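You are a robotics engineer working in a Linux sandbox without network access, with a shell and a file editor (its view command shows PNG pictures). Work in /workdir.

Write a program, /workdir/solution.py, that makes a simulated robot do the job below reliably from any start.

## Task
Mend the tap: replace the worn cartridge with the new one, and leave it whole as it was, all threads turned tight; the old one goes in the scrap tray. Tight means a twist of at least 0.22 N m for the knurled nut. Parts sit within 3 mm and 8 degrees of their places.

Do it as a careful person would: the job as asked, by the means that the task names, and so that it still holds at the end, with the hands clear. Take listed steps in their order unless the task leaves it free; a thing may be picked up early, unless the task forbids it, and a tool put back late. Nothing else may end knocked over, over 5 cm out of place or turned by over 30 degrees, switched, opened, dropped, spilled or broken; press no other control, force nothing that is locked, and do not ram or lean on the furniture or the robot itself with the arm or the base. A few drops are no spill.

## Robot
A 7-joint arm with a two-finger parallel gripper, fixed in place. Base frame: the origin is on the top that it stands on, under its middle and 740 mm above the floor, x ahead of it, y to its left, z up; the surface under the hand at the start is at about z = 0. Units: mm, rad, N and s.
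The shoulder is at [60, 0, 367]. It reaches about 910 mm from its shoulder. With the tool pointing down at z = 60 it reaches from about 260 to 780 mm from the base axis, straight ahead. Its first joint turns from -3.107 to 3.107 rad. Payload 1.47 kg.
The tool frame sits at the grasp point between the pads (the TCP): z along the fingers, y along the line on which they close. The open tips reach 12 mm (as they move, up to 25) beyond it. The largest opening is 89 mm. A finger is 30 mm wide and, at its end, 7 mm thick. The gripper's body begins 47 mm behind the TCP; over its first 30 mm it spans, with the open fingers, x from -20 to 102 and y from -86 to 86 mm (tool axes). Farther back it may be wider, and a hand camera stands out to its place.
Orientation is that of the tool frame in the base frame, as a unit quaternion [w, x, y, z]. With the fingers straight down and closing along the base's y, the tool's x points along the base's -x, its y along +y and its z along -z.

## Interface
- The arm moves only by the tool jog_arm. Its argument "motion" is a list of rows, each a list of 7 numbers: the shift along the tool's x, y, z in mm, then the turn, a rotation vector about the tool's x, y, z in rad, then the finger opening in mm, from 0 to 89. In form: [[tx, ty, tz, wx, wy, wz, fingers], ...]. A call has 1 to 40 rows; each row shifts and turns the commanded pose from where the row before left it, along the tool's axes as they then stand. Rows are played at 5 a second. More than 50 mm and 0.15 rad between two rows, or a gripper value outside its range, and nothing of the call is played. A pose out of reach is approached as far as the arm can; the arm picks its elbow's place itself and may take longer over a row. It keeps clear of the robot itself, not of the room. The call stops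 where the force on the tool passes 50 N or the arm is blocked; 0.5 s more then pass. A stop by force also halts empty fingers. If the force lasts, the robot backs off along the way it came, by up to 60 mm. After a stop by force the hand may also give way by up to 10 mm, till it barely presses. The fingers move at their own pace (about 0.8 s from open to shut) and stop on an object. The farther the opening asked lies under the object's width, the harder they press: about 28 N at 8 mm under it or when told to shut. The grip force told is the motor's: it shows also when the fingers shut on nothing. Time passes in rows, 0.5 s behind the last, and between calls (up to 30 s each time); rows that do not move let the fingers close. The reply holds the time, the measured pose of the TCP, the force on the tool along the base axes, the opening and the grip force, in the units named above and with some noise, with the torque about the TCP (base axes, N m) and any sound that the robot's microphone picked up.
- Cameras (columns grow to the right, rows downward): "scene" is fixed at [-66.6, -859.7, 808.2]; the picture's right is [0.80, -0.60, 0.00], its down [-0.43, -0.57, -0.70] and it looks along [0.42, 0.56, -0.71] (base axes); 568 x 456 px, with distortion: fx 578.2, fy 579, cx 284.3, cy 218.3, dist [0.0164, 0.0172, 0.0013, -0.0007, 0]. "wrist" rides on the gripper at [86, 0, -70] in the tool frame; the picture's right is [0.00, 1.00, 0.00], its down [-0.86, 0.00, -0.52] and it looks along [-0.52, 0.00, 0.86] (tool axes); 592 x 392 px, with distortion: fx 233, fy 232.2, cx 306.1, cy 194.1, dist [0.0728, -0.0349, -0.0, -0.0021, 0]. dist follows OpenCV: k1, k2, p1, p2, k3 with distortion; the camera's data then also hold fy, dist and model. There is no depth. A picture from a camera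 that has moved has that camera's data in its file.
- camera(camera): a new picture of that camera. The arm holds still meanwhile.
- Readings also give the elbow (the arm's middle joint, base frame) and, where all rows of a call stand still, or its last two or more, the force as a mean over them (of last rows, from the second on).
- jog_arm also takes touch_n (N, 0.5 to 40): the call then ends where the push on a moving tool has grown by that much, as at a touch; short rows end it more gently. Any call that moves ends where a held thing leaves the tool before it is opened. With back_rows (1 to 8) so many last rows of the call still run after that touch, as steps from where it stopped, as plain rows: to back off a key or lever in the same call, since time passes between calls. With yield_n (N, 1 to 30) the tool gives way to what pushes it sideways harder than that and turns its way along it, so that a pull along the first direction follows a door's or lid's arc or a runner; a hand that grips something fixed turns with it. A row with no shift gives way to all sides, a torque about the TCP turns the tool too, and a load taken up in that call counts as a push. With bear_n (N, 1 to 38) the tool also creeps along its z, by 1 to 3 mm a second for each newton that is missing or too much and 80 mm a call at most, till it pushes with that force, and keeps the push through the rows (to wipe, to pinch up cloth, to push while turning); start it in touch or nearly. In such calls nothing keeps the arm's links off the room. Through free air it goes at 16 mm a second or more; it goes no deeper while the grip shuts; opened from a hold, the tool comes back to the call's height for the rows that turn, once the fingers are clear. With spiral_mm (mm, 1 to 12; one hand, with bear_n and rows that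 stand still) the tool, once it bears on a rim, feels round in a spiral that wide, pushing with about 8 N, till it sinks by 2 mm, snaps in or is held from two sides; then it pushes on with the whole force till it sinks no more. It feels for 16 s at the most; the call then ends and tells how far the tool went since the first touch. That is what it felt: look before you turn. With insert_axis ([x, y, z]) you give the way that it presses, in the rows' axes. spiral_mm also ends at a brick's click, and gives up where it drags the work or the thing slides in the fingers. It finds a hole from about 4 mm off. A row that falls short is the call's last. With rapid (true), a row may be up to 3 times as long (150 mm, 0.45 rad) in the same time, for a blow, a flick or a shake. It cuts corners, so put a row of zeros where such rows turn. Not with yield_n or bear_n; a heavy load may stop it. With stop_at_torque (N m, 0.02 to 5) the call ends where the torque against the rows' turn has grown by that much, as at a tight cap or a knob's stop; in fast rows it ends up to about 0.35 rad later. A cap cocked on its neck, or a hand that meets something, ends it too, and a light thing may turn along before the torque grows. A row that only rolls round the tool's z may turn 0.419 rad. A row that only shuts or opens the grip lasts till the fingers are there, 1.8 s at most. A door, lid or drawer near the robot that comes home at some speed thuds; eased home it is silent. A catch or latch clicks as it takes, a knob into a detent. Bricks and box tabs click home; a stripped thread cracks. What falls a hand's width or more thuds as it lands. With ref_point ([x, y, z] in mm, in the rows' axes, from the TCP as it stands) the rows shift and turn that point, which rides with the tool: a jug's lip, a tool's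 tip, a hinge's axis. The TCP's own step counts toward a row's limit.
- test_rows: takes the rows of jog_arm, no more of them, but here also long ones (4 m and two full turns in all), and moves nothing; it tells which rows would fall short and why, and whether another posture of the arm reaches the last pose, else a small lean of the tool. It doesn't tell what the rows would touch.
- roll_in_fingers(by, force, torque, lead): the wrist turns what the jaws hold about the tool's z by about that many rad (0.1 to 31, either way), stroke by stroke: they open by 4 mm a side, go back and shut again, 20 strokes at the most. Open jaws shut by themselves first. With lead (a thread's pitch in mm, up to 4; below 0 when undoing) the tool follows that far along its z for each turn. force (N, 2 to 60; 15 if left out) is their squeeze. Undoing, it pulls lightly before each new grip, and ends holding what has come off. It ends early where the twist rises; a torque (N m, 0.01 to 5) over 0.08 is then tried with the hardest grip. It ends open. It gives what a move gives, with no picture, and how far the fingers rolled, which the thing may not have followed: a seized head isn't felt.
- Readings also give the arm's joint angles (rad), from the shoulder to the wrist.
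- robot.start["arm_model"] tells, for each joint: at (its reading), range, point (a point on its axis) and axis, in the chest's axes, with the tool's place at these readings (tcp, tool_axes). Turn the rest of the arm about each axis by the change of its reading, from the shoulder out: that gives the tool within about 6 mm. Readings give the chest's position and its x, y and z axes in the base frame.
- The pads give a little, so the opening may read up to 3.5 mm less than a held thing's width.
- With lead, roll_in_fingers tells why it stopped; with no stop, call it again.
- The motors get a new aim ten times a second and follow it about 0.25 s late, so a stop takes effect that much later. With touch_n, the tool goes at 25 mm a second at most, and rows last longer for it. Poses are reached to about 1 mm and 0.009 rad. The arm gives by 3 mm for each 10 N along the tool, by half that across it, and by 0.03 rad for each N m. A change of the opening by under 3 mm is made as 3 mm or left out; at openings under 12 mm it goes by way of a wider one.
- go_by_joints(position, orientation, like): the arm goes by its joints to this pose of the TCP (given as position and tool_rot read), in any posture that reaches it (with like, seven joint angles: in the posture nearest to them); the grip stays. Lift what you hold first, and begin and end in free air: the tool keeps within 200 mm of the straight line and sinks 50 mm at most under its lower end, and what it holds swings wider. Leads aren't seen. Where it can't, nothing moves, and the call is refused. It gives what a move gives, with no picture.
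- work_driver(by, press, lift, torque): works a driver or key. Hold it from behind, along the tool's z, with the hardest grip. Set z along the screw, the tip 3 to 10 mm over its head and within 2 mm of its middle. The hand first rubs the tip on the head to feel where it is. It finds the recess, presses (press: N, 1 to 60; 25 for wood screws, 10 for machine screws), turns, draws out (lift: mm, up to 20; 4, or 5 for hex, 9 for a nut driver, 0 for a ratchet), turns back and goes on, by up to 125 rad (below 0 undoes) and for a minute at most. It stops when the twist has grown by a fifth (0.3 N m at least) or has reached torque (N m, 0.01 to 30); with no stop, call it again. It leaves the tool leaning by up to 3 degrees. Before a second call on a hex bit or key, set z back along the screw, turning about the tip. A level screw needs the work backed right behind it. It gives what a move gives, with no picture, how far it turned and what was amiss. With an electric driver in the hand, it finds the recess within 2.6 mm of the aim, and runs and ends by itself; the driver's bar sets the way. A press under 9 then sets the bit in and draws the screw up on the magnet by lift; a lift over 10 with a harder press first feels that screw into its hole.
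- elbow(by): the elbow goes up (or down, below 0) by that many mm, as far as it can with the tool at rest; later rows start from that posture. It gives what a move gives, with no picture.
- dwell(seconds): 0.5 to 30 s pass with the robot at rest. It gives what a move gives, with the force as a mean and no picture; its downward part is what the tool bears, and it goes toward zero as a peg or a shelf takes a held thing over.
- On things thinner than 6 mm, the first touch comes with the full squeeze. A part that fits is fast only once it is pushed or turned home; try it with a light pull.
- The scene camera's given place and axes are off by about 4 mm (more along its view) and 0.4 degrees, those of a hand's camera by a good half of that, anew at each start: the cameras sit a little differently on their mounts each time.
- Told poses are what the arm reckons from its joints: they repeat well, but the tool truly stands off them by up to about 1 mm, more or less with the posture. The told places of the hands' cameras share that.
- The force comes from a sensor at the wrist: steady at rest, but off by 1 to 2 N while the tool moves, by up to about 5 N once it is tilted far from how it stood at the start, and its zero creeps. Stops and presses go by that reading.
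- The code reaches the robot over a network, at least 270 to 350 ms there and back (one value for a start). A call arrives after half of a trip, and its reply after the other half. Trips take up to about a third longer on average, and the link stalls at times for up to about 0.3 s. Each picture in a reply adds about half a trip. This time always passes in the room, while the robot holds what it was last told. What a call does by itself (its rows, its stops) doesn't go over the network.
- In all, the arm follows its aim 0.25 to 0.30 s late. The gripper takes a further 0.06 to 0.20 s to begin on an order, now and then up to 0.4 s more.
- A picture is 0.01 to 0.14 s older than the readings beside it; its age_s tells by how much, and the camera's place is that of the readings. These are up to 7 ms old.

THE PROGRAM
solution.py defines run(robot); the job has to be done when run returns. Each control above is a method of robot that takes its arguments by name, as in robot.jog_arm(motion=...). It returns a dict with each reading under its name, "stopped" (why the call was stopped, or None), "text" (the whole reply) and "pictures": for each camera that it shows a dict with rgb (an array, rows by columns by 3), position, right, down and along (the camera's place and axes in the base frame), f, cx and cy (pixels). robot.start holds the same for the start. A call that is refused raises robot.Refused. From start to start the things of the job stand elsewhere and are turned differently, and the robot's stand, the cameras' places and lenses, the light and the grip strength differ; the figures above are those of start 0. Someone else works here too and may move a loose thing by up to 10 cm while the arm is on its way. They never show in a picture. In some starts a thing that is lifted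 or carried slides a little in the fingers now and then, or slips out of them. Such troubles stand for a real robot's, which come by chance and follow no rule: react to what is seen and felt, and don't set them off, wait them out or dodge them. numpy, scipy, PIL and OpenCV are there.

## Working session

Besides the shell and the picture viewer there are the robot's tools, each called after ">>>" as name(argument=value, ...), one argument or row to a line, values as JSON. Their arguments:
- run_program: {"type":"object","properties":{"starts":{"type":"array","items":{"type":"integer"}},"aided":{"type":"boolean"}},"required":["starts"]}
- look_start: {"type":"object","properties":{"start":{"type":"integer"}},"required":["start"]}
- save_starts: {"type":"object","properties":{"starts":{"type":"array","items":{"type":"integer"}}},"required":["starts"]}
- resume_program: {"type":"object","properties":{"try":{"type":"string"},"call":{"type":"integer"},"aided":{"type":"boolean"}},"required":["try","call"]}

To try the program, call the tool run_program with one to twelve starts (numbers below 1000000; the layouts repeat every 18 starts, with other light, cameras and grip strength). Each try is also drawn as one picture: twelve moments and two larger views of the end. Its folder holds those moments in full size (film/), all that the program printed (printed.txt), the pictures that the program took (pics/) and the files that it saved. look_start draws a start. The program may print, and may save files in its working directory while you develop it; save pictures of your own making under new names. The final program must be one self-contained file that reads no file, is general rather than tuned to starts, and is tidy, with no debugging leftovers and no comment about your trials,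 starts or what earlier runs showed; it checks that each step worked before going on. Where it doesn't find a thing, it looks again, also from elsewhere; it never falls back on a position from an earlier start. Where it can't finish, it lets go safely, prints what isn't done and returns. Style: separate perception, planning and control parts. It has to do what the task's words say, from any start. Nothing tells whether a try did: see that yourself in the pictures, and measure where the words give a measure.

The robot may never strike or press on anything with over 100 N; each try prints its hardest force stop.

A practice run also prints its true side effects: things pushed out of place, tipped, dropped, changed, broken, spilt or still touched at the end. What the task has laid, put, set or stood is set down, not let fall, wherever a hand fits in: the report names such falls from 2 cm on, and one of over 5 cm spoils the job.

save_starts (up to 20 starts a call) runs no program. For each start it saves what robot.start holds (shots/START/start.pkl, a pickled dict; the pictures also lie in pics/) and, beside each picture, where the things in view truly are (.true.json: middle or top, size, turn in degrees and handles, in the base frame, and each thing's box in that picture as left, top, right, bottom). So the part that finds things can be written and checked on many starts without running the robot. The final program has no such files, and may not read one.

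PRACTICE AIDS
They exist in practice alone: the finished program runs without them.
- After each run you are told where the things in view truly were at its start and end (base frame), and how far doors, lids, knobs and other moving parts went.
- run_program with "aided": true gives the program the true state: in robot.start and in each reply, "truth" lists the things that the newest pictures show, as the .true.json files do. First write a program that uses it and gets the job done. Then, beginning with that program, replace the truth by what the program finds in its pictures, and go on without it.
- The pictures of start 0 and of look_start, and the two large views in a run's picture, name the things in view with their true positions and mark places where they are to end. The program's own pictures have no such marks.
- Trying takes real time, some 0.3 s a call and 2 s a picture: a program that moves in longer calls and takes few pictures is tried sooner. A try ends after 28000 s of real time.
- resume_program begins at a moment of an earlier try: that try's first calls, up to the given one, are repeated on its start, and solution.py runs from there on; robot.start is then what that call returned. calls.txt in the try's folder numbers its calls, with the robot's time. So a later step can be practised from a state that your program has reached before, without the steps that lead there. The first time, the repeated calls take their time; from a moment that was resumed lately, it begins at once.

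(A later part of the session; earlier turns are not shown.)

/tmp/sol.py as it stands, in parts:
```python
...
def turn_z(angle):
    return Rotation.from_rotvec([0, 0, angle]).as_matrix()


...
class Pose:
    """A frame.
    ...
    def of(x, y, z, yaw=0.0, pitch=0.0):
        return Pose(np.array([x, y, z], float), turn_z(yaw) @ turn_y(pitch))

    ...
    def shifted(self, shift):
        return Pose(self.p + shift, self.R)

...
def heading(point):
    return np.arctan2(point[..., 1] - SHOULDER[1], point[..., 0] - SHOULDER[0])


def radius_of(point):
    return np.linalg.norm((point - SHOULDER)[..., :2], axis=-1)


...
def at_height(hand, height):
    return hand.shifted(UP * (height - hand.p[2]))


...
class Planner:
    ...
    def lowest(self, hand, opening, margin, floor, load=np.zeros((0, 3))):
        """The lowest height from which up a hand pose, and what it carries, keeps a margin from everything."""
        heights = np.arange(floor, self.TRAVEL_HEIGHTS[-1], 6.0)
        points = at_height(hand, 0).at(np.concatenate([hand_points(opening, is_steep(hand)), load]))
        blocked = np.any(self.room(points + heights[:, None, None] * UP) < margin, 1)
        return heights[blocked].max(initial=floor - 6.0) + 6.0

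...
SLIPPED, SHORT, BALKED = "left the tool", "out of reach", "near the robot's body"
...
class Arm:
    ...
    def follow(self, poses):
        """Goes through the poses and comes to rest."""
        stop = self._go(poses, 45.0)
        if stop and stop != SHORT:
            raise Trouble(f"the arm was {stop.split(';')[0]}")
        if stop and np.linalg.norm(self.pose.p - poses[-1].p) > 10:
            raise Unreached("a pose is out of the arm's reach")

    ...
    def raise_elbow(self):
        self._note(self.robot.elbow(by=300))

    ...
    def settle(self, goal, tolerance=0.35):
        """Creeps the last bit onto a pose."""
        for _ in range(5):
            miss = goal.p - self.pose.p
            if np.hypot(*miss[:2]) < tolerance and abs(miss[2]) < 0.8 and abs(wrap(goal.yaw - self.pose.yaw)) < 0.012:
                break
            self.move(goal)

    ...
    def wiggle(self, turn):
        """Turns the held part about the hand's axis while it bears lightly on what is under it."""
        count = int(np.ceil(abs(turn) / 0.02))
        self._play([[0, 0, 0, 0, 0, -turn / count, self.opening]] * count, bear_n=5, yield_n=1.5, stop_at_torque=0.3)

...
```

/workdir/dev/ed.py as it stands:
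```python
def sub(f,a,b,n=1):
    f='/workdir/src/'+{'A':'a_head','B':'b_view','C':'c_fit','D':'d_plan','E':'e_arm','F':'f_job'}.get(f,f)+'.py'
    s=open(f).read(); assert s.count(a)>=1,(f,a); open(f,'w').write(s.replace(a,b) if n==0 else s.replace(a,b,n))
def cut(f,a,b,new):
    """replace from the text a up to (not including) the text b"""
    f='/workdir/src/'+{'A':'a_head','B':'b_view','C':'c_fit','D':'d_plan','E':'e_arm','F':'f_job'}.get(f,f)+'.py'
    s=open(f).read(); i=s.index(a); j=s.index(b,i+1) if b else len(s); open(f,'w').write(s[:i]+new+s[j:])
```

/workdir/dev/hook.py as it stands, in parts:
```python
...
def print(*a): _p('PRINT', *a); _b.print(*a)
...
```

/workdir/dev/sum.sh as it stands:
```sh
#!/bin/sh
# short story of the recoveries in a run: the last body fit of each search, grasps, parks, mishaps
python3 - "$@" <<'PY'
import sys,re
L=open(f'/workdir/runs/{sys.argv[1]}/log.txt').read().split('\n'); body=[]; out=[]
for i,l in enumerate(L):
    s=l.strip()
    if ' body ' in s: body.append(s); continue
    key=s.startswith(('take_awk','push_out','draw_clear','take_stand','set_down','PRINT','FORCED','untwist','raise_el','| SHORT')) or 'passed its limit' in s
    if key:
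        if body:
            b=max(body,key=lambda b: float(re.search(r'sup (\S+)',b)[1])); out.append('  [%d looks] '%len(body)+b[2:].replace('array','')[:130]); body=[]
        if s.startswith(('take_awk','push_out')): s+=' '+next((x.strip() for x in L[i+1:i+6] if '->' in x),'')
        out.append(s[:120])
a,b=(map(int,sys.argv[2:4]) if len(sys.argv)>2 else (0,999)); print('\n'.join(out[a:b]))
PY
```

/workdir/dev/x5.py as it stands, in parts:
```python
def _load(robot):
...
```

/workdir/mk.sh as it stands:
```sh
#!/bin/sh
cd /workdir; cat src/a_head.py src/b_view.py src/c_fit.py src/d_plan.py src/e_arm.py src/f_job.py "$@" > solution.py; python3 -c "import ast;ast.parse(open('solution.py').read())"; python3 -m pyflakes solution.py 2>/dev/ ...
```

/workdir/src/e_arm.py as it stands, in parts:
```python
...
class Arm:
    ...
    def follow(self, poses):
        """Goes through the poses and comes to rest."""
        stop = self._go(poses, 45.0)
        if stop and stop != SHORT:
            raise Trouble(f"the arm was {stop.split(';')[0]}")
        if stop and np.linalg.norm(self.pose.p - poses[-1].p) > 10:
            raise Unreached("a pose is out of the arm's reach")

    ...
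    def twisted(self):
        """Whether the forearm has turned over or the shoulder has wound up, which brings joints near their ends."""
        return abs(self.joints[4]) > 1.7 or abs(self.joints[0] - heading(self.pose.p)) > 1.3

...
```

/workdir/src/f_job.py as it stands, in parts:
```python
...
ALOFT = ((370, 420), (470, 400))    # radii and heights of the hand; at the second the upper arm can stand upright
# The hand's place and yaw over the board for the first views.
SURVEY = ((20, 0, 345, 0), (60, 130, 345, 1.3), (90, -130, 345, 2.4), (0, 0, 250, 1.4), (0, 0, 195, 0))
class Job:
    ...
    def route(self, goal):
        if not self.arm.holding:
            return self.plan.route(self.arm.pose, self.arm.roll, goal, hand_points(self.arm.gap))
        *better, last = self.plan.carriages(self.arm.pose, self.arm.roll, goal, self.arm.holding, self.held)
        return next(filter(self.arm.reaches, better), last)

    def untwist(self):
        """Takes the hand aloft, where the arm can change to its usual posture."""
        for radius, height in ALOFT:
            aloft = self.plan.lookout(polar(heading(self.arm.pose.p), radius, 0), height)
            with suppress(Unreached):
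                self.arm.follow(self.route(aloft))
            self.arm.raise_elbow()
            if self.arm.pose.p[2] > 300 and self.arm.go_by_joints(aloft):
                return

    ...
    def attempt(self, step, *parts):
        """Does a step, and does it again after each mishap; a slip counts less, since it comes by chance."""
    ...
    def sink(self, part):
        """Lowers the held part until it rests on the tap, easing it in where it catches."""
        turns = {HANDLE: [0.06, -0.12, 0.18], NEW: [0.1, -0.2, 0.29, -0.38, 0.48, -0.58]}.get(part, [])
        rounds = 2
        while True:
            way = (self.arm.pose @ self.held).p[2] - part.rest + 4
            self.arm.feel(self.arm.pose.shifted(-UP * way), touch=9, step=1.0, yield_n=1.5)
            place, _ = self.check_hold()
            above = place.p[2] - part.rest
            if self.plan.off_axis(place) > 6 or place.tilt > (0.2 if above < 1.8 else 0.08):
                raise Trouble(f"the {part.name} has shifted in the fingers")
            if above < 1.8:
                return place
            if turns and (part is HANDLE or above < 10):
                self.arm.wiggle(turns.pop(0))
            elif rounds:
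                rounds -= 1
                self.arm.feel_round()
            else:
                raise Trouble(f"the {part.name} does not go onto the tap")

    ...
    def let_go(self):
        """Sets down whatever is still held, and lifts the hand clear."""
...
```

```bash
cd /workdir; python3 - <<'E'
exec(open('/workdir/dev/ed.py').read())
sub('F','''        rounds = 2
        while True:''','''        aims, rounds = [self.arm.pose @ Pose.of(x, y, 0) for x, y in AIMS], 2
        while True:''')
sub('F','''                self.arm.wiggle(turns.pop(0))
            elif rounds:''','''                self.arm.wiggle(turns.pop(0))
            elif aims and place.p[2] > part.entry - 8:
                self.arm.settle(aims.pop(0))
            elif rounds:''')
sub('F','''# The hand's place and yaw over''','''AIMS = ((2.2, 0), (-2.2, 0), (1.1, 1.9), (-1.1, -1.9), (1.1, -1.9), (-1.1, 1.9), (0, 0))     # tried where a part catches
# The hand's place and yaw over''')
E
cat > dev/x10.py <<'E'

_sink0=Job.sink
_rng=[None]
def _sink(self,part):
    if _rng[0] is None: _rng[0]=np.random.default_rng(int(abs(self.plan.tap.p[0])*1000)%9973)
    a=_rng[0].uniform(0,2*np.pi); d=turn_z(a)@[2.6,0,0]
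    print('FORCED',part.name,self.arm.pose.R.T@d)
    self.arm.settle(self.arm.pose.shifted(d))
    return _sink0(self,part)
Job.sink=_sink
E
awk 'length>120' src/*.py; ./mk.sh dev/hook.py dev/x10.py
```

```text
AIMS = ((2.2, 0), (-2.2, 0), (1.1, 1.9), (-1.1, -1.9), (1.1, -1.9), (-1.1, 1.9), (0, 0))     # tried where a part catches
```

>>> run_program(
  starts=[352,359,360,361,362,363],
  aided=true,
)

```text
start 352: the program ran to its end; ended at 1048 s after 423 calls; force stops 0; side effects: none; picture: runs/081_start352/film.png
truly, at the start (base frame, mm): new cartridge middle [433.0, 123.0, 33.0], turned 1.0 degrees; dome cover middle [442.0, -18.0, 104.0], turned -135.0 degrees; tap handle middle [423.0, 2.0, 138.0], turned -135.0 degrees; scrap top [618.0, 232.0, 4.0], turned -154.0 degrees
truly, at the end (base frame, mm): dome cover middle [442.0, -18.0, 104.0], turned -135.0 degrees; tap handle middle [422.0, 1.0, 138.0], turned -134.0 degrees; worn cartridge middle [582.0, 231.0, 37.0], turned -103.0 degrees; scrap top [618.0, 232.0, 4.0], turned -154.0 degrees; tap leaflet middle [761.0, 31.0, 133.0], turned -137.0 degrees; scrap tray middle [618.0, 232.0, 13.0], turned -154.0 degrees
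FORCED new cartridge [ 2.   1.7 -0. ]
FORCED knurled nut [ 2.2 -1.3  0. ]
Mishap: the knurled nut has shifted in the fingers.
FORCED knurled nut [ 2.2 -1.3 -0. ]
Mishap: the knurled nut has shifted in the fingers.
FORCED knurled nut [-1.9 -1.8  0. ]
FORCED dome cover [1.6 2.1 0. ]
FORCED handle [2.5 0.7 0. ]
Mishap: the handle has shifted in the fingers.
FORCED handle [-2.3  1.2 -0. ]
The tap is mended.
t 1047.8 looks 95 cpu 106

start 359: the program ran to its end; ended at 1041 s after 371 calls; force stops 0; side effects: none; picture: runs/081_start359/film.png
truly, at the start (base frame, mm): new cartridge middle [267.0, -130.0, 33.0], turned -71.0 degrees; dome cover middle [407.0, 88.0, 104.0], turned -135.0 degrees; tap handle middle [387.0, 108.0, 138.0], turned -135.0 degrees; scrap top [534.0, 368.0, 4.0], turned -140.0 degrees; tap leaflet middle [742.0, 127.0, 133.0], turned -133.0 degrees
truly, at the end (base frame, mm): dome cover middle [407.0, 88.0, 104.0], turned -135.0 degrees; tap handle middle [387.0, 108.0, 138.0], turned -135.0 degrees; worn cartridge middle [535.0, 362.0, 37.0], turned -138.0 degrees; scrap top [534.0, 368.0, 4.0], turned -140.0 degrees; tap leaflet middle [742.0, 127.0, 133.0], turned -133.0 degrees; scrap tray middle [534.0, 368.0, 13.0], turned -140.0 degrees
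truly, parts that move: tool box lid turns from 0 (shut) to 105 (open) degrees: -0 at the start, -0 to -0 on the way, -0 at the end
Mishap: the knurled nut slipped out of the fingers.
Mishap: the worn cartridge slipped out of the fingers.
FORCED new cartridge [ 0.9  2.4 -0. ]
FORCED knurled nut [-0.1 -2.6 -0. ]
FORCED dome cover [-0.1  2.6  0. ]
FORCED handle [-1.4 -2.2  0. ]
The tap is mended.
t 1041.2 looks 79 cpu 104

start 360: the program ran to its end; ended at 1294 s after 507 calls; force stops 0; side effects: none; picture: runs/081_start360/film.png
truly, at the start (base frame, mm): new cartridge middle [476.0, -621.0, 33.0], turned 119.0 degrees; dome cover middle [325.0, -500.0, 104.0], turned -90.0 degrees; tap handle middle [298.0, -500.0, 138.0], turned -90.0 degrees; scrap top [282.0, -183.0, 4.0], turned -122.0 degrees; scrap tray middle [282.0, -183.0, 13.0], turned -122.0 degrees; tap leaflet middle [532.0, -188.0, 133.0], turned -88.0 degrees
truly, at the end (base frame, mm): dome cover middle [325.0, -500.0, 104.0], turned -87.0 degrees; tap handle middle [298.0, -500.0, 138.0], turned -90.0 degrees; worn cartridge middle [284.0, -171.0, 37.0], turned -94.0 degrees; scrap top [282.0, -183.0, 4.0], turned -122.0 degrees; scrap tray middle [282.0, -183.0, 13.0], turned -122.0 degrees; tap leaflet middle [532.0, -188.0, 133.0], turned -88.0 degrees
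truly, parts that move: tool box lid turns from 0 (shut) to 105 (open) degrees: -0 at the start, -0 to -0 on the way, -0 at the end
Mishap: the new cartridge slipped out of the fingers.
Mishap: the new cartridge has tilted in the fingers.
FORCED new cartridge [-1.6  2.   0. ]
FORCED knurled nut [ 1.   2.4 -0. ]
Mishap: the knurled nut has shifted in the fingers.
FORCED knurled nut [-2.1  1.5 -0. ]
FORCED dome cover [ 1.2 -2.3  0. ]
FORCED handle [-1.1 -2.3 -0. ]
The tap is mended.
t 1294.0 looks 118 cpu 137

start 361: the program ran to its end; ended at 961 s after 359 calls; force stops 0; side effects: none; picture: runs/081_start361/film.png
truly, at the start (base frame, mm): new cartridge middle [47.0, -221.0, 33.0], turned -10.0 degrees; dome cover middle [200.0, -325.0, 104.0], turned 180.0 degrees; tap handle middle [200.0, -298.0, 138.0], turned 180.0 degrees; scrap top [375.0, -216.0, 4.0], turned 146.0 degrees; scrap tray middle [375.0, -216.0, 13.0], turned 146.0 degrees
truly, at the end (base frame, mm): dome cover middle [200.0, -325.0, 104.0], turned 180.0 degrees; tap handle middle [200.0, -298.0, 138.0], turned -180.0 degrees; worn cartridge middle [367.0, -210.0, 37.0], turned 89.0 degrees; scrap top [375.0, -216.0, 4.0], turned 146.0 degrees; tap leaflet middle [293.0, -514.0, 133.0], turned -177.0 degrees; scrap tray middle [375.0, -216.0, 13.0], turned 146.0 degrees
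truly, parts that move: tool box lid turns from 0 (shut) to 105 (open) degrees: -0 at the start, -0 to -0 on the way, -0 at the end
FORCED new cartridge [ 1.5 -2.1 -0. ]
FORCED knurled nut [ 2.5  0.6 -0. ]
Mishap: the knurled nut has shifted in the fingers.
FORCED knurled nut [-2.6 -0.1 -0. ]
FORCED dome cover [ 2.6 -0.1  0. ]
FORCED handle [-1.6 -2.   0. ]
The tap is mended.
t 960.4 looks 75 cpu 90

start 362: the program ran to its end; ended at 972 s after 356 calls; force stops 0; side effects: none; picture: runs/081_start362/film.png
truly, at the start (base frame, mm): new cartridge middle [366.0, 421.0, 33.0], turned -74.0 degrees; dome cover middle [442.0, 265.0, 104.0], turned -135.0 degrees; tap handle middle [423.0, 285.0, 138.0], turned -135.0 degrees; scrap top [560.0, 487.0, 4.0], turned -163.0 degrees
truly, at the end (base frame, mm): dome cover middle [442.0, 265.0, 104.0], turned 176.0 degrees; tap handle middle [423.0, 285.0, 138.0], turned -135.0 degrees; worn cartridge middle [559.0, 491.0, 37.0], turned -151.0 degrees; scrap top [560.0, 487.0, 4.0], turned -163.0 degrees; tap leaflet middle [649.0, 236.0, 133.0], turned -131.0 degrees; scrap tray middle [560.0, 487.0, 13.0], turned -163.0 degrees
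FORCED new cartridge [-0.1  2.6  0. ]
Mishap: the knurled nut slipped out of the fingers.
FORCED knurled nut [0.2 2.6 0. ]
FORCED dome cover [-2.6  0.4  0. ]
Mishap: the dome cover has shifted in the fingers.
Mishap: the dome cover slipped out of the fingers.
FORCED dome cover [1.6 2.  0. ]
FORCED handle [ 1.9 -1.8 -0. ]
The tap is mended.
t 972.3 looks 89 cpu 99

start 363: the program ran to its end; ended at 756 s after 265 calls; force stops 0; side effects: none; picture: runs/081_start363/film.png
truly, at the start (base frame, mm): new cartridge middle [480.0, -445.0, 33.0], turned -35.0 degrees; dome cover middle [400.0, -325.0, 104.0], turned -180.0 degrees; tap handle middle [400.0, -298.0, 138.0], turned -180.0 degrees; scrap top [640.0, -244.0, 4.0], turned -151.0 degrees
truly, at the end (base frame, mm): dome cover middle [400.0, -325.0, 104.0], turned -179.0 degrees; tap handle middle [400.0, -298.0, 138.0], turned -179.0 degrees; worn cartridge middle [661.0, -231.0, 37.0], turned -174.0 degrees; scrap top [640.0, -244.0, 4.0], turned -151.0 degrees; scrap tray middle [640.0, -244.0, 13.0], turned -151.0 degrees; tap leaflet middle [629.0, -606.0, 133.0], turned -179.0 degrees
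FORCED new cartridge [-1.5  2.1 -0.2]
FORCED knurled nut [ 1.9 -1.7 -0.1]
FORCED dome cover [-2.1 -1.6 -0. ]
FORCED handle [ 1.3 -2.2  0. ]
The tap is mended.
t 755.6 looks 59 cpu 69
```

```bash
cd /workdir; for s in 352 361 362; do echo == $s; awk '/FORCED/{p=1} /^ *(swivel|height_on_tap|recover|press |fit_nut|press_on)/{p=0} p' runs/081_start$s/log.txt | grep "FORCED\|slide\|wiggle\|feel_round\|Mishap" | sed 's/^ *//; s/ sup / /' | cut -c1-125; done
```

```text
== 352
PRINT FORCED new cartridge [ 2.   1.7 -0. ]
| #31 slide new cartridge 0.68 moved [ 0.3 -0.1  0.1] tilt 0.4 err [-0.8 -1.  -0.3] 1deg tilt 0
| #32 slide new cartridge 0.68 moved [ 0.3 -0.1  0.1] tilt 0.2 err [-1.5 -0.6 -0.2] 1deg tilt 0
| #33 slide new cartridge 0.53 moved [0.6 0.1 0.5] tilt 0.5 err [-0.8 -0.1 -0.1] 1deg tilt 1
| #34 slide new cartridge 0.66 moved [0.4 0.  0.3] tilt 0.5 err [-0.8 -0.3  0.1] 1deg tilt 1
| #35 slide new cartridge 0.41 moved [-0.   0.1 -0.1] tilt 0.2 err [-0.9 -0.7 -0.8] 2deg tilt 0
PRINT FORCED knurled nut [ 2.2 -1.3  0. ]
| #42 slide knurled nut 0.64 moved [-2.4  0.   0.3] tilt 7.7 err [-2.9  0.4 -0.6] -163deg tilt 8
PRINT Mishap: the knurled nut has shifted in the fingers.
PRINT FORCED knurled nut [ 2.2 -1.3 -0. ]
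| #51 slide knurled nut 0.68 moved [-1.8  0.  -0.2] tilt 7.2 err [-2.1 -0.  -0.1] -163deg tilt 6
PRINT Mishap: the knurled nut has shifted in the fingers.
PRINT FORCED knurled nut [-1.9 -1.8  0. ]
| #60 slide knurled nut 0.43 moved [ 0.1 -0.  -0.5] tilt 0.2 err [-1.2  0.6 -0.3] -160deg tilt 0
PRINT FORCED dome cover [1.6 2.1 0. ]
| #68 slide dome cover 0.88 moved [0.5 0.1 0.5] tilt 0.3 err [-0.   0.5 -0.3] 0deg tilt 1
| #69 slide dome cover 0.88 moved [0.4 0.1 0.5] tilt 0.2 err [-0.8  0.3 -0.1] 1deg tilt 1
| #70 slide dome cover 0.88 moved [0.1 0.1 0.3] tilt 0.3 err [-0.5  0.6 -0.4] 0deg tilt 0
| #71 slide dome cover 0.84 moved [0.2 0.1 0.4] tilt 0.6 err [-0.7  0.9 -0.2] 0deg tilt 0
| #72 slide dome cover 0.70 moved [0.1 0.1 0.3] tilt 0.5 err [-0.4  0.7 -0. ] 0deg tilt 0
PRINT FORCED handle [2.5 0.7 0. ]
| #81 slide handle 0.74 moved [-1.   0.3 -0.1] tilt 1.7 err [-1.8 -0.  -2. ] 2deg tilt 3
wiggle t=932 0.06
| #82 slide handle 0.54 moved [-2.4 -0.1  0.4] tilt 6.6 err [-4.  -0.4 -4.4] 0deg tilt 7
PRINT Mishap: the handle has shifted in the fingers.
PRINT FORCED handle [-2.3  1.2 -0. ]
| #91 slide handle 0.72 moved [-0.3  0.1 -0.2] tilt 0.3 err [-1.2 -0.4 -0.7] 1deg tilt 0
wiggle t=1000 0.06
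| #92 slide handle 0.75 moved [-0.8  0.2  0.4] tilt 0.4 err [-1.8  0.6  0.7] 0deg tilt 2
wiggle t=1004 -0.12
| #93 slide handle 0.76 moved [1.2 0.3 0.9] tilt 2.4 err [0.6 0.4 0.8] -1deg tilt 2
== 361
PRINT FORCED new cartridge [ 1.5 -2.1 -0. ]
| #31 slide new cartridge 0.56 moved [ 0.2  0.2 -0.1] tilt 0.6 err [0.9 0.7 0.7] -0deg tilt 1
| #32 slide new cartridge 0.60 moved [-0.2  0.3 -0.6] tilt 0.6 err [0.4 0.5 0.3] -1deg tilt 0
| #33 slide new cartridge 0.65 moved [0.3 0.  0.3] tilt 0.4 err [ 1.3 -0.4  1. ] -0deg tilt 1
| #34 slide new cartridge 0.37 moved [-0.5  0.2 -0.6] tilt 0.5 err [0.6 1.  0.1] -0deg tilt 0
PRINT FORCED knurled nut [ 2.5  0.6 -0. ]
| #41 slide knurled nut 0.65 moved [-1.4 -0.1  0.2] tilt 9.6 err [-1.8  0.1 -0.3] 169deg tilt 8
PRINT Mishap: the knurled nut has shifted in the fingers.
PRINT FORCED knurled nut [-2.6 -0.1 -0. ]
| #50 slide knurled nut 0.45 moved [ 0.5  0.  -1.1] tilt 0.2 err [-0.4  0.2  0.3] 165deg tilt 0
PRINT FORCED dome cover [ 2.6 -0.1  0. ]
| #58 slide dome cover 0.73 moved [0.3 0.1 0.1] tilt 0.5 err [1.2 0.3 0.9] -0deg tilt 0
PRINT FORCED handle [-1.6 -2.   0. ]
| #67 slide handle 0.70 moved [0.4 0.1 0.3] tilt 0.2 err [0.3 0.3 0.2] 0deg tilt 0
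wiggle t=890 0.06
| #68 slide handle 0.84 moved [-0.2  0.1 -0.1] tilt 0.5 err [-0.6  0.3 -1.3] 1deg tilt 2
wiggle t=894 -0.12
| #69 slide handle 0.69 moved [-0.3 -0.   0. ] tilt 0.6 err [-0.8 -0.4 -1. ] 0deg tilt 2
wiggle t=899 0.18
| #70 slide handle 0.76 moved [-0.3  0.1 -0. ] tilt 0.6 err [-0.4  0.2 -1.5] 1deg tilt 2
| #71 slide handle 0.70 moved [-0.3  0.1  0. ] tilt 0.1 err [-0.9 -0.3 -1.5] 0deg tilt 2
| #72 slide handle 0.75 moved [-0.2  0.1  0.1] tilt 0.1 err [-0.5  0.3 -1.6] -0deg tilt 2
| #73 slide handle 0.68 moved [-0.2  0.   0.1] tilt 0.4 err [ 0.   0.2 -1.6] -0deg tilt 2
== 362
PRINT FORCED new cartridge [-0.1  2.6  0. ]
| #31 slide new cartridge 0.59 moved [0.6 0.1 0.7] tilt 1.0 err [0.2 0.4 0.2] -0deg tilt 1
| #32 slide new cartridge 0.57 moved [1.2 0.1 1.4] tilt 0.7 err [1.2 0.3 0.9] -0deg tilt 1
| #33 slide new cartridge 0.63 moved [0.  0.1 0.1] tilt 0.5 err [0.9 0.6 1.2] -0deg tilt 1
| #34 slide new cartridge 0.65 moved [-0.1  0.1 -0. ] tilt 0.9 err [0.6 0.4 1.3] -0deg tilt 1
| #35 slide new cartridge 0.49 moved [-2.3 -0.1 -0.8] tilt 1.9 err [-1.3 -0.1  0.7] -0deg tilt 1
PRINT FORCED knurled nut [0.2 2.6 0. ]
| #56 slide knurled nut 0.33 moved [-0.3 -0.1 -0.6] tilt 0.1 err [-0.  -0.2  0.7] -9deg tilt 0
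PRINT FORCED dome cover [-2.6  0.4  0. ]
| #64 slide dome cover 0.87 moved [ 1.7 -0.1  0.8] tilt 6.2 err [ 2.8 -0.6  0.9] 0deg tilt 6
PRINT Mishap: the dome cover has shifted in the fingers.
PRINT FORCED dome cover [1.6 2.  0. ]
| #75 slide dome cover 0.74 moved [ 0.1 -0.1  0.3] tilt 0.5 err [0.7 0.2 0.9] 49deg tilt 1
PRINT FORCED handle [ 1.9 -1.8 -0. ]
| #84 slide handle 0.84 moved [-0.1  0.  -0.1] tilt 0.4 err [-0.4 -0.3 -0.5] 1deg tilt 1
wiggle t=929 0.06
| #85 slide handle 0.85 moved [-0.1  0.1 -0.1] tilt 0.5 err [-0.5 -0.  -0.7] 1deg tilt 0
wiggle t=934 -0.12
| #86 slide handle 0.76 moved [-0.2 -0.  -0.2] tilt 0.8 err [-1.1  0.3 -0.5] 1deg tilt 0
wiggle t=939 0.18
| #87 slide handle 0.79 moved [ 0.  -0.   0.1] tilt 0.9 err [-0.4  0.1 -0.1] 1deg tilt 0
```

```bash
cd /workdir; python3 - <<'E'
exec(open('/workdir/dev/ed.py').read())
sub('F','''AIMS = ((2.2, 0), (-2.2, 0), (1.1, 1.9), (-1.1, -1.9), (1.1, -1.9), (-1.1, 1.9), (0, 0))     # tried where a part catches
''','''# The shifts of the hand that are tried where a part lands on a rim.
AIMS = ((2.2, 0), (-2.2, 0), (1.1, 1.9), (-1.1, -1.9), (1.1, -1.9), (-1.1, 1.9), (0, 0))
''')
E
awk 'length>120' src/*.py; ./mk.sh dev/hook.py; df -h /workdir | tail -1
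```

```text
/dev/vda        252G   15G   67G  18% /
```

>>> run_program(
  starts=[364,365,366,367,368,369,370,371,372,373,374,375],
  aided=true,
)

```text
start 364: the program ran to its end; ended at 722 s after 248 calls; force stops 0; side effects: none; picture: runs/082_start364/film.png
truly, at the start (base frame, mm): new cartridge middle [272.0, 160.0, 33.0], turned -128.0 degrees; dome cover middle [407.0, 18.0, 104.0], turned -135.0 degrees; tap handle middle [387.0, 37.0, 138.0], turned -135.0 degrees; scrap top [496.0, 285.0, 4.0], turned -172.0 degrees; tap leaflet middle [736.0, 105.0, 133.0], turned -123.0 degrees
truly, at the end (base frame, mm): dome cover middle [407.0, 18.0, 104.0], turned -135.0 degrees; tap handle middle [388.0, 37.0, 138.0], turned -136.0 degrees; worn cartridge middle [499.0, 282.0, 37.0], turned -134.0 degrees; scrap top [496.0, 285.0, 4.0], turned -172.0 degrees; scrap tray middle [496.0, 285.0, 13.0], turned -172.0 degrees; tap leaflet middle [736.0, 105.0, 133.0], turned -123.0 degrees
The tap is mended.
t 722.1 looks 57 cpu 68

start 365: the program ran to its end; ended at 748 s after 265 calls; force stops 0; side effects: none; picture: runs/082_start365/film.png
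truly, at the start (base frame, mm): new cartridge middle [117.0, -524.0, 33.0], turned 123.0 degrees; dome cover middle [325.0, -500.0, 104.0], turned -90.0 degrees; tap handle middle [298.0, -500.0, 138.0], turned -90.0 degrees; scrap top [286.0, -171.0, 4.0], turned -87.0 degrees; tap leaflet middle [550.0, -388.0, 133.0], turned -74.0 degrees; scrap tray middle [286.0, -171.0, 13.0], turned -87.0 degrees
truly, at the end (base frame, mm): dome cover middle [325.0, -500.0, 104.0], turned -89.0 degrees; tap handle middle [298.0, -499.0, 138.0], turned -91.0 degrees; worn cartridge middle [278.0, -179.0, 37.0], turned -90.0 degrees; scrap top [286.0, -171.0, 4.0], turned -87.0 degrees; tap leaflet middle [550.0, -388.0, 133.0], turned -74.0 degrees; scrap tray middle [286.0, -171.0, 13.0], turned -87.0 degrees
The tap is mended.
t 747.5 looks 59 cpu 72

start 366: the program ran to its end; ended at 869 s after 295 calls; force stops 0; side effects: none; picture: runs/082_start366/film.png
truly, at the start (base frame, mm): new cartridge middle [405.0, -5.0, 33.0], turned -123.0 degrees; dome cover middle [325.0, 200.0, 104.0], turned -90.0 degrees; tap handle middle [298.0, 200.0, 138.0], turned -90.0 degrees; scrap top [290.0, 452.0, 4.0], turned -51.0 degrees; tap leaflet middle [486.0, 315.0, 133.0], turned -89.0 degrees; scrap tray middle [290.0, 452.0, 13.0], turned -51.0 degrees
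truly, at the end (base frame, mm): dome cover middle [325.0, 200.0, 104.0], turned -91.0 degrees; tap handle middle [298.0, 200.0, 138.0], turned -90.0 degrees; worn cartridge middle [277.0, 462.0, 37.0], turned -107.0 degrees; scrap top [290.0, 452.0, 4.0], turned -51.0 degrees; tap leaflet middle [486.0, 315.0, 133.0], turned -89.0 degrees; scrap tray middle [290.0, 452.0, 13.0], turned -51.0 degrees
truly, parts that move: tool box lid turns from 0 (shut) to 105 (open) degrees: -0 at the start, -0 to -0 on the way, -0 at the end
The tap is mended.
t 869.0 looks 71 cpu 86

start 367: the program ran to its end; ended at 812 s after 275 calls; force stops 0; side effects: none; picture: runs/082_start367/film.png
truly, at the start (base frame, mm): new cartridge middle [425.0, 54.0, 33.0], turned 172.0 degrees; dome cover middle [442.0, -18.0, 104.0], turned -135.0 degrees; tap handle middle [423.0, 2.0, 138.0], turned -135.0 degrees; scrap top [545.0, 247.0, 4.0], turned -134.0 degrees; tool box lid middle [318.0, -530.0, 167.0], turned to -0.0 degrees (shut 0.0, open 105.0)
truly, at the end (base frame, mm): dome cover middle [442.0, -18.0, 104.0], turned -135.0 degrees; tap handle middle [422.0, 1.0, 138.0], turned -134.0 degrees; worn cartridge middle [532.0, 231.0, 37.0], turned -125.0 degrees; scrap top [545.0, 247.0, 4.0], turned -134.0 degrees; tap leaflet middle [749.0, 41.0, 133.0], turned -137.0 degrees; scrap tray middle [545.0, 247.0, 13.0], turned -134.0 degrees
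truly, parts that move: tool box lid turns from 0 (shut) to 105 (open) degrees: -0 at the start, -0 to -0 on the way, -0 at the end
The tap is mended.
t 812.2 looks 68 cpu 83

start 368: the program ran to its end; ended at 782 s after 256 calls; force stops 0; side effects: none; picture: runs/082_start368/film.png
truly, at the start (base frame, mm): new cartridge middle [706.0, 92.0, 33.0], turned -73.0 degrees; dome cover middle [550.0, 275.0, 104.0], turned 0.0 degrees; tap handle middle [550.0, 248.0, 138.0], turned 0.0 degrees; scrap top [297.0, 328.0, 4.0], turned 9.0 degrees; tap leaflet middle [404.0, 532.0, 133.0], turned 2.0 degrees; scrap tray middle [297.0, 328.0, 13.0], turned 9.0 degrees
truly, at the end (base frame, mm): dome cover middle [550.0, 275.0, 104.0], turned 0.0 degrees; tap handle middle [549.0, 248.0, 138.0], turned -2.0 degrees; worn cartridge middle [314.0, 311.0, 37.0], turned -120.0 degrees; scrap top [297.0, 328.0, 4.0], turned 9.0 degrees; tap leaflet middle [404.0, 532.0, 133.0], turned 2.0 degrees; scrap tray middle [297.0, 328.0, 13.0], turned 9.0 degrees
The tap is mended.
t 782.1 looks 63 cpu 82

start 369: the program ran to its end; ended at 847 s after 341 calls; force stops 0; side effects: none; picture: runs/082_start369/film.png
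truly, at the start (base frame, mm): new cartridge middle [377.0, -91.0, 33.0], turned -75.0 degrees; dome cover middle [301.0, -18.0, 104.0], turned -135.0 degrees; tap handle middle [281.0, 2.0, 138.0], turned -135.0 degrees; scrap top [382.0, 246.0, 4.0], turned -147.0 degrees; tap leaflet middle [636.0, 108.0, 133.0], turned -130.0 degrees; scrap tray middle [382.0, 246.0, 13.0], turned -147.0 degrees
truly, at the end (base frame, mm): dome cover middle [301.0, -18.0, 104.0], turned -135.0 degrees; tap handle middle [281.0, 2.0, 138.0], turned -135.0 degrees; worn cartridge middle [380.0, 252.0, 37.0], turned -133.0 degrees; scrap top [382.0, 246.0, 4.0], turned -147.0 degrees; scrap tray middle [382.0, 246.0, 13.0], turned -147.0 degrees; tap leaflet middle [636.0, 108.0, 133.0], turned -130.0 degrees
truly, parts that move: tool box lid turns from 0 (shut) to 105 (open) degrees: -0 at the start, -0 to -0 on the way, -0 at the end
Mishap: the arm was stopped in row 1: the arm was blocked (arm near the robot's body).
Mishap: the arm was stopped in row 1: the arm was blocked (arm near the robot's body).
Mishap: the arm was stopped in row 1: the arm was blocked (arm near the robot's body).
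Mishap: the arm was stopped in row 1: the arm was blocked (arm near the robot's body).
The tap is mended.
t 846.8 looks 61 cpu 75

start 370: the program ran to its end; ended at 780 s after 267 calls; force stops 0; side effects: none; picture: runs/082_start370/film.png
truly, at the start (base frame, mm): new cartridge middle [433.0, 123.0, 33.0], turned 1.0 degrees; dome cover middle [442.0, -18.0, 104.0], turned -135.0 degrees; tap handle middle [423.0, 2.0, 138.0], turned -135.0 degrees; scrap top [618.0, 232.0, 4.0], turned -154.0 degrees; tap leaflet middle [761.0, 31.0, 133.0], turned -137.0 degrees
truly, at the end (base frame, mm): dome cover middle [442.0, -18.0, 104.0], turned -135.0 degrees; tap handle middle [423.0, 2.0, 138.0], turned -136.0 degrees; worn cartridge middle [614.0, 235.0, 37.0], turned -64.0 degrees; scrap top [618.0, 232.0, 4.0], turned -154.0 degrees; tap leaflet middle [761.0, 31.0, 133.0], turned -137.0 degrees; scrap tray middle [618.0, 232.0, 13.0], turned -154.0 degrees
truly, parts that move: tool box lid turns from 0 (shut) to 105 (open) degrees: -0 at the start, -0 to -0 on the way, -0 at the end
The tap is mended.
t 780.3 looks 59 cpu 76

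start 371: the program ran to its end; ended at 929 s after 335 calls; force stops 0; side effects: none; picture: runs/082_start371/film.png
truly, at the start (base frame, mm): new cartridge middle [578.0, -9.0, 33.0], turned 134.0 degrees; dome cover middle [583.0, 195.0, 104.0], turned -135.0 degrees; tap handle middle [564.0, 214.0, 138.0], turned -135.0 degrees; scrap top [632.0, 419.0, 4.0], turned -146.0 degrees; tool box lid middle [459.0, -317.0, 167.0], turned to -0.0 degrees (shut 0.0, open 105.0); tool box middle [460.0, -318.0, 62.0], turned -135.0 degrees
truly, at the end (base frame, mm): dome cover middle [583.0, 195.0, 104.0], turned -135.0 degrees; tap handle middle [564.0, 214.0, 138.0], turned -135.0 degrees; worn cartridge middle [631.0, 436.0, 20.0], turned 155.0 degrees; scrap top [630.0, 425.0, 4.0], turned -144.0 degrees; scrap tray middle [630.0, 425.0, 13.0], turned -144.0 degrees; tap leaflet middle [983.0, 259.0, 133.0], turned -144.0 degrees
truly, parts that move: tool box lid turns from 0 (shut) to 105 (open) degrees: -0 at the start, -0 to -0 on the way, -0 at the end
Mishap: the worn cartridge slipped out of the fingers.
Mishap: the worn cartridge slipped out of the fingers.
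Mishap: the knurled nut slipped out of the fingers.
The tap is mended.
t 929.0 looks 80 cpu 87

start 372: the program ran to its end; ended at 779 s after 261 calls; force stops 0; side effects: none; picture: runs/082_start372/film.png
truly, at the start (base frame, mm): new cartridge middle [153.0, -348.0, 33.0], turned 54.0 degrees; dome cover middle [200.0, -225.0, 104.0], turned 180.0 degrees; tap handle middle [200.0, -198.0, 138.0], turned 180.0 degrees; scrap top [511.0, -171.0, 4.0], turned 147.0 degrees; tap leaflet middle [437.0, -421.0, 133.0], turned -169.0 degrees; scrap tray middle [511.0, -171.0, 13.0], turned 147.0 degrees
truly, at the end (base frame, mm): dome cover middle [200.0, -225.0, 104.0], turned -180.0 degrees; tap handle middle [200.0, -198.0, 138.0], turned -180.0 degrees; worn cartridge middle [498.0, -164.0, 37.0], turned -71.0 degrees; scrap top [511.0, -171.0, 4.0], turned 147.0 degrees; tap leaflet middle [437.0, -421.0, 133.0], turned -169.0 degrees; scrap tray middle [511.0, -171.0, 13.0], turned 147.0 degrees
truly, parts that move: tool box lid turns from 0 (shut) to 105 (open) degrees: -0 at the start, -0 to -0 on the way, -0 at the end
The tap is mended.
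t 778.9 looks 59 cpu 74

start 373: the program ran to its end; ended at 755 s after 253 calls; force stops 0; side effects: none; picture: runs/082_start373/film.png
truly, at the start (base frame, mm): new cartridge middle [350.0, 50.0, 33.0], turned 148.0 degrees; dome cover middle [407.0, -53.0, 104.0], turned -135.0 degrees; tap handle middle [387.0, -34.0, 138.0], turned -135.0 degrees; scrap top [557.0, 192.0, 4.0], turned -121.0 degrees; tap leaflet middle [672.0, -69.0, 133.0], turned -120.0 degrees
truly, at the end (base frame, mm): dome cover middle [407.0, -53.0, 104.0], turned -135.0 degrees; tap handle middle [387.0, -34.0, 138.0], turned -134.0 degrees; worn cartridge middle [561.0, 211.0, 37.0], turned -116.0 degrees; scrap top [557.0, 192.0, 4.0], turned -121.0 degrees; tap leaflet middle [672.0, -69.0, 133.0], turned -120.0 degrees; scrap tray middle [557.0, 192.0, 13.0], turned -121.0 degrees
The tap is mended.
t 754.7 looks 57 cpu 70

start 374: the program ran to its end; ended at 757 s after 258 calls; force stops 0; side effects: none; picture: runs/082_start374/film.png
truly, at the start (base frame, mm): new cartridge middle [278.0, -158.0, 33.0], turned 60.0 degrees; dome cover middle [442.0, -18.0, 104.0], turned -135.0 degrees; tap handle middle [423.0, 2.0, 138.0], turned -135.0 degrees; scrap top [680.0, 165.0, 4.0], turned -119.0 degrees; tap leaflet middle [794.0, -3.0, 133.0], turned -131.0 degrees
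truly, at the end (base frame, mm): dome cover middle [442.0, -18.0, 104.0], turned -135.0 degrees; tap handle middle [423.0, 2.0, 138.0], turned -136.0 degrees; worn cartridge middle [669.0, 172.0, 37.0], turned 17.0 degrees; scrap top [680.0, 165.0, 4.0], turned -119.0 degrees; tap leaflet middle [794.0, -3.0, 133.0], turned -131.0 degrees; scrap tray middle [680.0, 165.0, 13.0], turned -119.0 degrees
truly, parts that move: tool box lid turns from 0 (shut) to 105 (open) degrees: -0 at the start, -0 to -0 on the way, -0 at the end
The tap is mended.
t 756.8 looks 58 cpu 69

start 375: the program ran to its end; ended at 715 s after 250 calls; force stops 0; side effects: none; picture: runs/082_start375/film.png
truly, at the start (base frame, mm): new cartridge middle [177.0, 298.0, 33.0], turned 72.0 degrees; dome cover middle [325.0, 500.0, 104.0], turned -90.0 degrees; tap handle middle [298.0, 500.0, 138.0], turned -90.0 degrees; scrap top [219.0, 761.0, 4.0], turned -90.0 degrees
truly, at the end (base frame, mm): dome cover middle [325.0, 500.0, 104.0], turned -90.0 degrees; tap handle middle [298.0, 500.0, 138.0], turned -90.0 degrees; worn cartridge middle [224.0, 730.0, 37.0], turned -88.0 degrees; scrap top [219.0, 761.0, 4.0], turned -90.0 degrees; scrap tray middle [219.0, 761.0, 13.0], turned -90.0 degrees; tap leaflet middle [528.0, 814.0, 133.0], turned -74.0 degrees
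The tap is mended.
t 715.0 looks 57 cpu 68
```

```bash
cd /workdir; n=$(grep -n "near the robot" runs/082_start369/log.txt | head -1 | cut -d: -f1); sed -n "$((n-22)),$((n+75))p" runs/082_start369/log.txt | grep -v RAISED | sed 's/^ *//' | cut -c1-210 | uniq -w 40 -c
```

```text
      1 fit_cartridge t=392
      1 put_on t=392 new cartridge
      1 take_loose t=392 new cartridge
      1 see_lug t=392
      1 travel t=392 [292.1 -66.3 190. ] y-16 p-0 r0.0
      1 WOUND [2.438, 0.661, -2.615, 2.988, 0.443, 0.799, -0.309] [-33.0, 113.1, 626.0]
      1 spot t=402 new cartridge   130
      1 | #27 find new cartridge (130, 0.0) sup 0.82 [379.4 -91.6   0. ] err [ 1.2 -0.6  0. ] 165deg tilt 0
      1 -> True
      1 | #27 lug 0.82 err [ 1.2 -0.6  0. ] -1deg tilt 0
      1 -> True
      1 take_standing t=402 new cartridge
      1 choose t=402 
      1 untwist t=402
      1 | SHORT row 5 (row 5: the arm would meet the robot's body; short by 20.0 mm and 0.0 rad) [292.1 -67.  284.9]
      1 raise_elbow t=406
      1 | SHORT row 1 (row 1: the arm would meet the robot's body; short by 11.0 mm and 0.0 rad) [291.7 -66.7 296.8]
      1 raise_elbow t=409
      1 -> [379.4 -91.6  62. ] y-31 p-0 r0.3
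      1 approach t=410 [379.4 -91.6  62. ] y-31 p-0 r0.3 50.0
      1 travel t=412 [379.4 -91.6 150. ] y-31 p-0 r0.3
      1 untwist t=412
      1 | stop: stopped in row 1: the arm was blocked (arm near the robot's body) [291.6 -66.7 296.5] [0.3 0.6 0. ] 49.6
      1 | SHORT row 1 (row 1: the arm would meet the robot's body; short by 17.0 mm and 0.0 rad) [291.6 -66.7 296.5]
      7 | stop: stopped in row 1: the arm was blocked (arm near the robot's body) [291.6 -66.7 296.5] [0.3 0.6 0. ] 49.6
      1 PRINT Mishap: the arm was stopped in row 1: the arm was blocked (arm near the robot's body).
      1 recover t=420 
     16 | stop: stopped in row 1: the arm was blocked (arm near the robot's body) [291.6 -66.7 296.3] [-0.1  0.3  0. ] 65.6
      1 PRINT Mishap: the arm was stopped in row 1: the arm was blocked (arm near the robot's body).
      1 recover t=437 
      4 | stop: stopped in row 1: the arm was blocked (arm near the robot's body) [291.3 -66.5 295.7] [0.  0.7 0.4] 81.6
      1 | stop: stopped in row 4: the arm was blocked (arm near the robot's body) [290.7 -66.3 303.8] [0.1 0.3 0.1] 81.6
      3 | stop: stopped in row 2: the arm was blocked (arm near the robot's body) [290.6 -66.2 304. ] [ 0.1  0.7 -0.1] 81.6
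      8 | stop: stopped in row 1: the arm was blocked (arm near the robot's body) [290.7 -66.2 304.1] [0.2 0.6 0.1] 81.6
      1 PRINT Mishap: the arm was stopped in row 1: the arm was blocked (arm near the robot's body).
      1 recover t=455 
     16 | stop: stopped in row 1: the arm was blocked (arm near the robot's body) [290.5 -66.2 303.5] [0.2 0.4 0.3] 88.3
      1 PRINT Mishap: the arm was stopped in row 1: the arm was blocked (arm near the robot's body).
      1 recover t=472 
      1 | stop: stopped in row 1: the arm was blocked (arm near the robot's body) [290.6 -66.2 303.1] [0.3 0.8 0.1] 88.3
```

```bash
cd /workdir; dev/sum.sh 082_start371 | cut -c1-160; grep -n "left the tool\|heard" runs/082_start371/log.txt | cut -c1-170 | head
```

```text
set_down t=70 [679.2 100.9  29.8] y-45 p-0 r1.0
set_down t=118 [479.2 299.2  26.6] y45 p0 r-0.2
set_down t=275 [400.2 199.8  27. ] y145 p-0 r-2.0
PRINT Mishap: the worn cartridge slipped out of the fingers.
  [1 looks] #19 body worn cartridge [504.  238.5   0. ] sup 0.59 tilt 91 TRUE (90, ([ 0.5, -0.3,  1.8]))
take_awkward t=347 worn cartridge -> [490.5 223.7  34.8] y143 p-0 r-2.0
PRINT Mishap: the worn cartridge slipped out of the fingers.
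  [1 looks] #23 body worn cartridge [493.9 236.5   0. ] sup 0.62 tilt 90 TRUE (90, ([ 0.7, -0.5,  2.1]))
take_awkward t=402 worn cartridge -> [488.7 228.5  35.1] y137 p-0 r-1.9
raise_elbow t=402
set_down t=437 [621.4 437.1  37.2] y-26 p-20 r1.1
  [2 looks] #28 body worn cartridge [620.8 421.6   0. ] sup 0.62 tilt 90 TRUE (90, ([-1.2,  0.8, -0.1]))
take_standing t=527 new cartridge
take_standing t=590 knurled nut
PRINT Mishap: the knurled nut slipped out of the fingers.
  [1 looks] #52 body knurled nut [400.9 197.8   0. ] sup 0.82 tilt 0 TRUE (0, ([-0.5, -0.3,  0.4]))
take_standing t=644 knurled nut
take_standing t=808 dome cover
take_standing t=869 handle
PRINT The tap is mended.
35:    | heard: pop
58:    | heard: pop
109:      | stop: stopped in row 8: the held thing left the tool [548.  282.5 107.8] [0.2 0.3 0.6] 16.8
132:        | stop: stopped in row 6: the held thing left the tool [489.9 224.5  82.8] [0.5 0.3 0.4] 56.5
255:          | stop: stopped in row 7: the held thing left the tool [400.5 200.5  66.6] [0.6 0.8 0.2] 38.9
334:        | heard: snap
374:        | heard: snap
```

```bash
cd /workdir; f=runs/082_start369/log.txt; n=$(grep -n "near the robot" $f | tail -1 | cut -d: -f1); sed -n "$((n-8)),$((n+16))p" $f | grep -v RAISED | sed 's/^ *//' | cut -c1-170 | uniq -w 40 -c; echo ----; m=$(grep -n "fit_cartridge" $f | head -1 | cut -d: -f1); head -$m $f | grep "WOUND\|travel\|untwist\|elbow\|go_by" | sed 's/^ *//' | tail -22; echo; grep -c "near the robot\|meet the robot" runs/0[78]*/log.txt | grep -v ":0"
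```

```text
      1 put_on t=488 new cartridge
      1 take_loose t=488 new cartridge
      1 see_lug t=488
      1 travel t=488 [293.4 -66.9 190. ] y-16 p-0 r0.0
      1 untwist t=488
      1 | stop: stopped in row 1: the arm was blocked (arm near the robot's body) [290.1 -66.2 307.9] [-0.1  0.6  0.1] 88.3
      1 | SHORT row 1 (row 1: the arm would meet the robot's body; short by 13.0 mm and 0.0 rad) [290.1 -66.2 307.9]
      2 | stop: stopped in row 1: the arm was blocked (arm near the robot's body) [290.1 -66.2 307.8] [0.3 0.8 0.3] 88.3
      1 | SHORT row 1 (row 1: the arm would meet the robot's body; short by 11.0 mm and 0.0 rad) [290.1 -66.2 307.9]
      1 raise_elbow t=493
      1 go_by_joints t=494 [ 415.6 -102.3  420. ] y-16 p-0 r0.0
      1 -> True
      1 spot t=503 new cartridge   130
      1 | #28 find new cartridge (130, 0.0) sup 0.85 [379.2 -90.9   0. ] err [ 0.8 -0.   0. ] 165deg tilt 0
      1 -> True
      1 | #28 lug 0.86 err [ 0.8 -0.   0. ] -1deg tilt 0
      1 -> True
      1 take_standing t=503 new cartridge
      1 choose t=503 
      1 -> [379.2 -90.9  62. ] y89 p-0 r-1.8
      1 approach t=503 [379.2 -90.9  62. ] y89 p-0 r-1.8 50.0
      1 travel t=507 [379.2 -90.9 150. ] y89 p-0 r-1.8
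      1 | #29 fit new cartridge sup 0.85 moved [-1.2  1.2  0. ] tilt 0.0 err [ 1.   0.5 -0. ] -1deg tilt 0
      1 | #30 fit new cartridge sup 0.87 moved [ 0.  -0.4  0. ] tilt 0.0 err [0.6 0.4 0. ] -1deg tilt 0
----
travel t=0 [340.  -2. 345.] y134 p-0 r-2.3
raise_elbow t=0
travel t=6 [349.8 117.5 345. ] y60 p-0 r-0.7
travel t=10 [ 309.7 -126.6  345. ] y-4 p-0 r-0.4
travel t=14 [298. -16. 250.] y54 p-0 r-1.0
travel t=18 [298. -16. 195.] y134 p-0 r-2.4
travel t=29 [299.7 -17.7 206.5] y-45 p-0 r0.7
travel t=55 [ 400.1 -180.3   71.2] y105 p0 r-2.3
travel t=84 [299.9 -17.5 172. ] y45 p-0 r-0.9
travel t=109 [199.5 259.5  69.3] y45 p-0 r0.3
travel t=137 [299.6 -17.2 173.5] y0 p-0 r-0.1
travel t=266 [279.9 140.8  68.9] y101 p0 r-1.2
WOUND [1.431, 0.185, -0.627, 2.904, 0.813, 0.138, -1.756] [103.8, 90.2, 647.0]
travel t=293 [299.6 -17.2 189. ] y0 p-0 r-0.1
travel t=313 [379.9 250.  107.7] y2 p-0 r0.6
travel t=336 [359.6 308.5 345. ] y-92 p-0 r2.4
travel t=368 [380.8 250.5 200. ] y38 p-0 r0.0
travel t=372 [362.  249.2 110. ] y170 p-0 r-2.3
travel t=379 [388.6 255.7 110. ] y38 p-0 r0.0
WOUND [1.367, 0.346, -0.658, 2.428, 0.468, 0.483, -0.342] [119.0, 128.9, 628.9]
travel t=386 [375.8 231.5 110. ] y-94 p-0 r2.3
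WOUND [1.74, 0.436, -1.016, 2.491, 0.763, 0.539, 1.719] [79.1, 153.9, 620.9]

runs/070_start300/log.txt:14
runs/082_start369/log.txt:92
```

```bash
cd /workdir; cat dev/mkstate.py dev/x5.py; grep -h WOUND runs/08[02]_start*/log.txt | wc -l; grep -c "untwist" runs/08[02]_start*/log.txt | awk -F: '{s+=$2} END{print s, NR}'
```

```text
# usage: mkstate run picnumber  -> state.pkl as at that picture, and the call number of that picture
exec(open('dev/rep.py').read())
run,n=sys.argv[1],int(sys.argv[2]); P=planner(run,n); v=pic(run,n)
mount=v.hand.inverse()@v.camera
for k in range(n,0,-1):
    if 'see_tray' in pic(run,k).f: P.tray=find_tray(pic(run,k),P.tray.p,180,2.0) or P.tray; break
dump(P,mount,**({'held':Pose(*v.d['held'])} if v.d['held'] else {}))
print([l for l in open('runs/%s/calls.txt'%run) if 'camera' in l][n-1], {k.name:q.p for k,q in P.places.items()})

def _load(robot):
    d=_pk.load(open('/workdir/dev/state.pkl','rb'))
    robot.start = {**robot.start, "pictures": robot.camera(camera="wrist")["pictures"]}
    job=Job(robot); _S['job']=job; P=job.plan
    P.space.empty=d['empty']; P.tap=Pose(*d['tap']); P.tray=Pose(*d['tray']); job.arm.mount=Pose(*d['mount'])
    P.places={p:Pose(*d['places'][p.name]) for p in (HANDLE,DOME,NUT,WORN,NEW) if p.name in d['places']}
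    if 'held' in d: job.held=Pose(*d['held'])
    return job
63
10 24
```

```bash
cd /workdir; python3 - <<'E'
exec(open('/workdir/dev/ed.py').read())
sub('E','''        if stop and stop != SHORT:
''','''        if stop and stop != SHORT and BALKED not in stop:
''')
sub('E','''heading(self.pose.p)) > 1.3''','''heading(self.pose.p)) > 1.0''')
sub('F','''            with suppress(Unreached):
                self.arm.follow(self.route(aloft))
            self.arm.raise_elbow()
''','''            outward = at_height(aloft, self.plan.lowest(aloft, 89, 25.0, max(self.arm.pose.p[2], 200)))
            for goal in (outward, aloft) if self.plan.tap and radius_of(self.arm.pose.p) < radius else (aloft,):
                with suppress(Unreached):
                    self.arm.follow(self.route(goal))
            self.arm.raise_elbow()
''')
E
python3 dev/mkstate.py 082_start369 27
cat > /tmp/x.py <<'E'
def run(robot):
    job=_load(robot)
    job.attempt(job.fit_cartridge); job.let_go()
E
```

```text
123 402.5 s camera
 {'handle': array([ 400.18, -180.18,    0.  ]), 'dome cover': array([200.42, 259.45,   0.  ]), 'knurled nut': array([280.7 , 140.26,   0.  ]), 'worn cartridge': array([381.34, 250.45,   4.  ]), 'new cartridge': array([378.06, -90.9 ,  -0.04])}
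```

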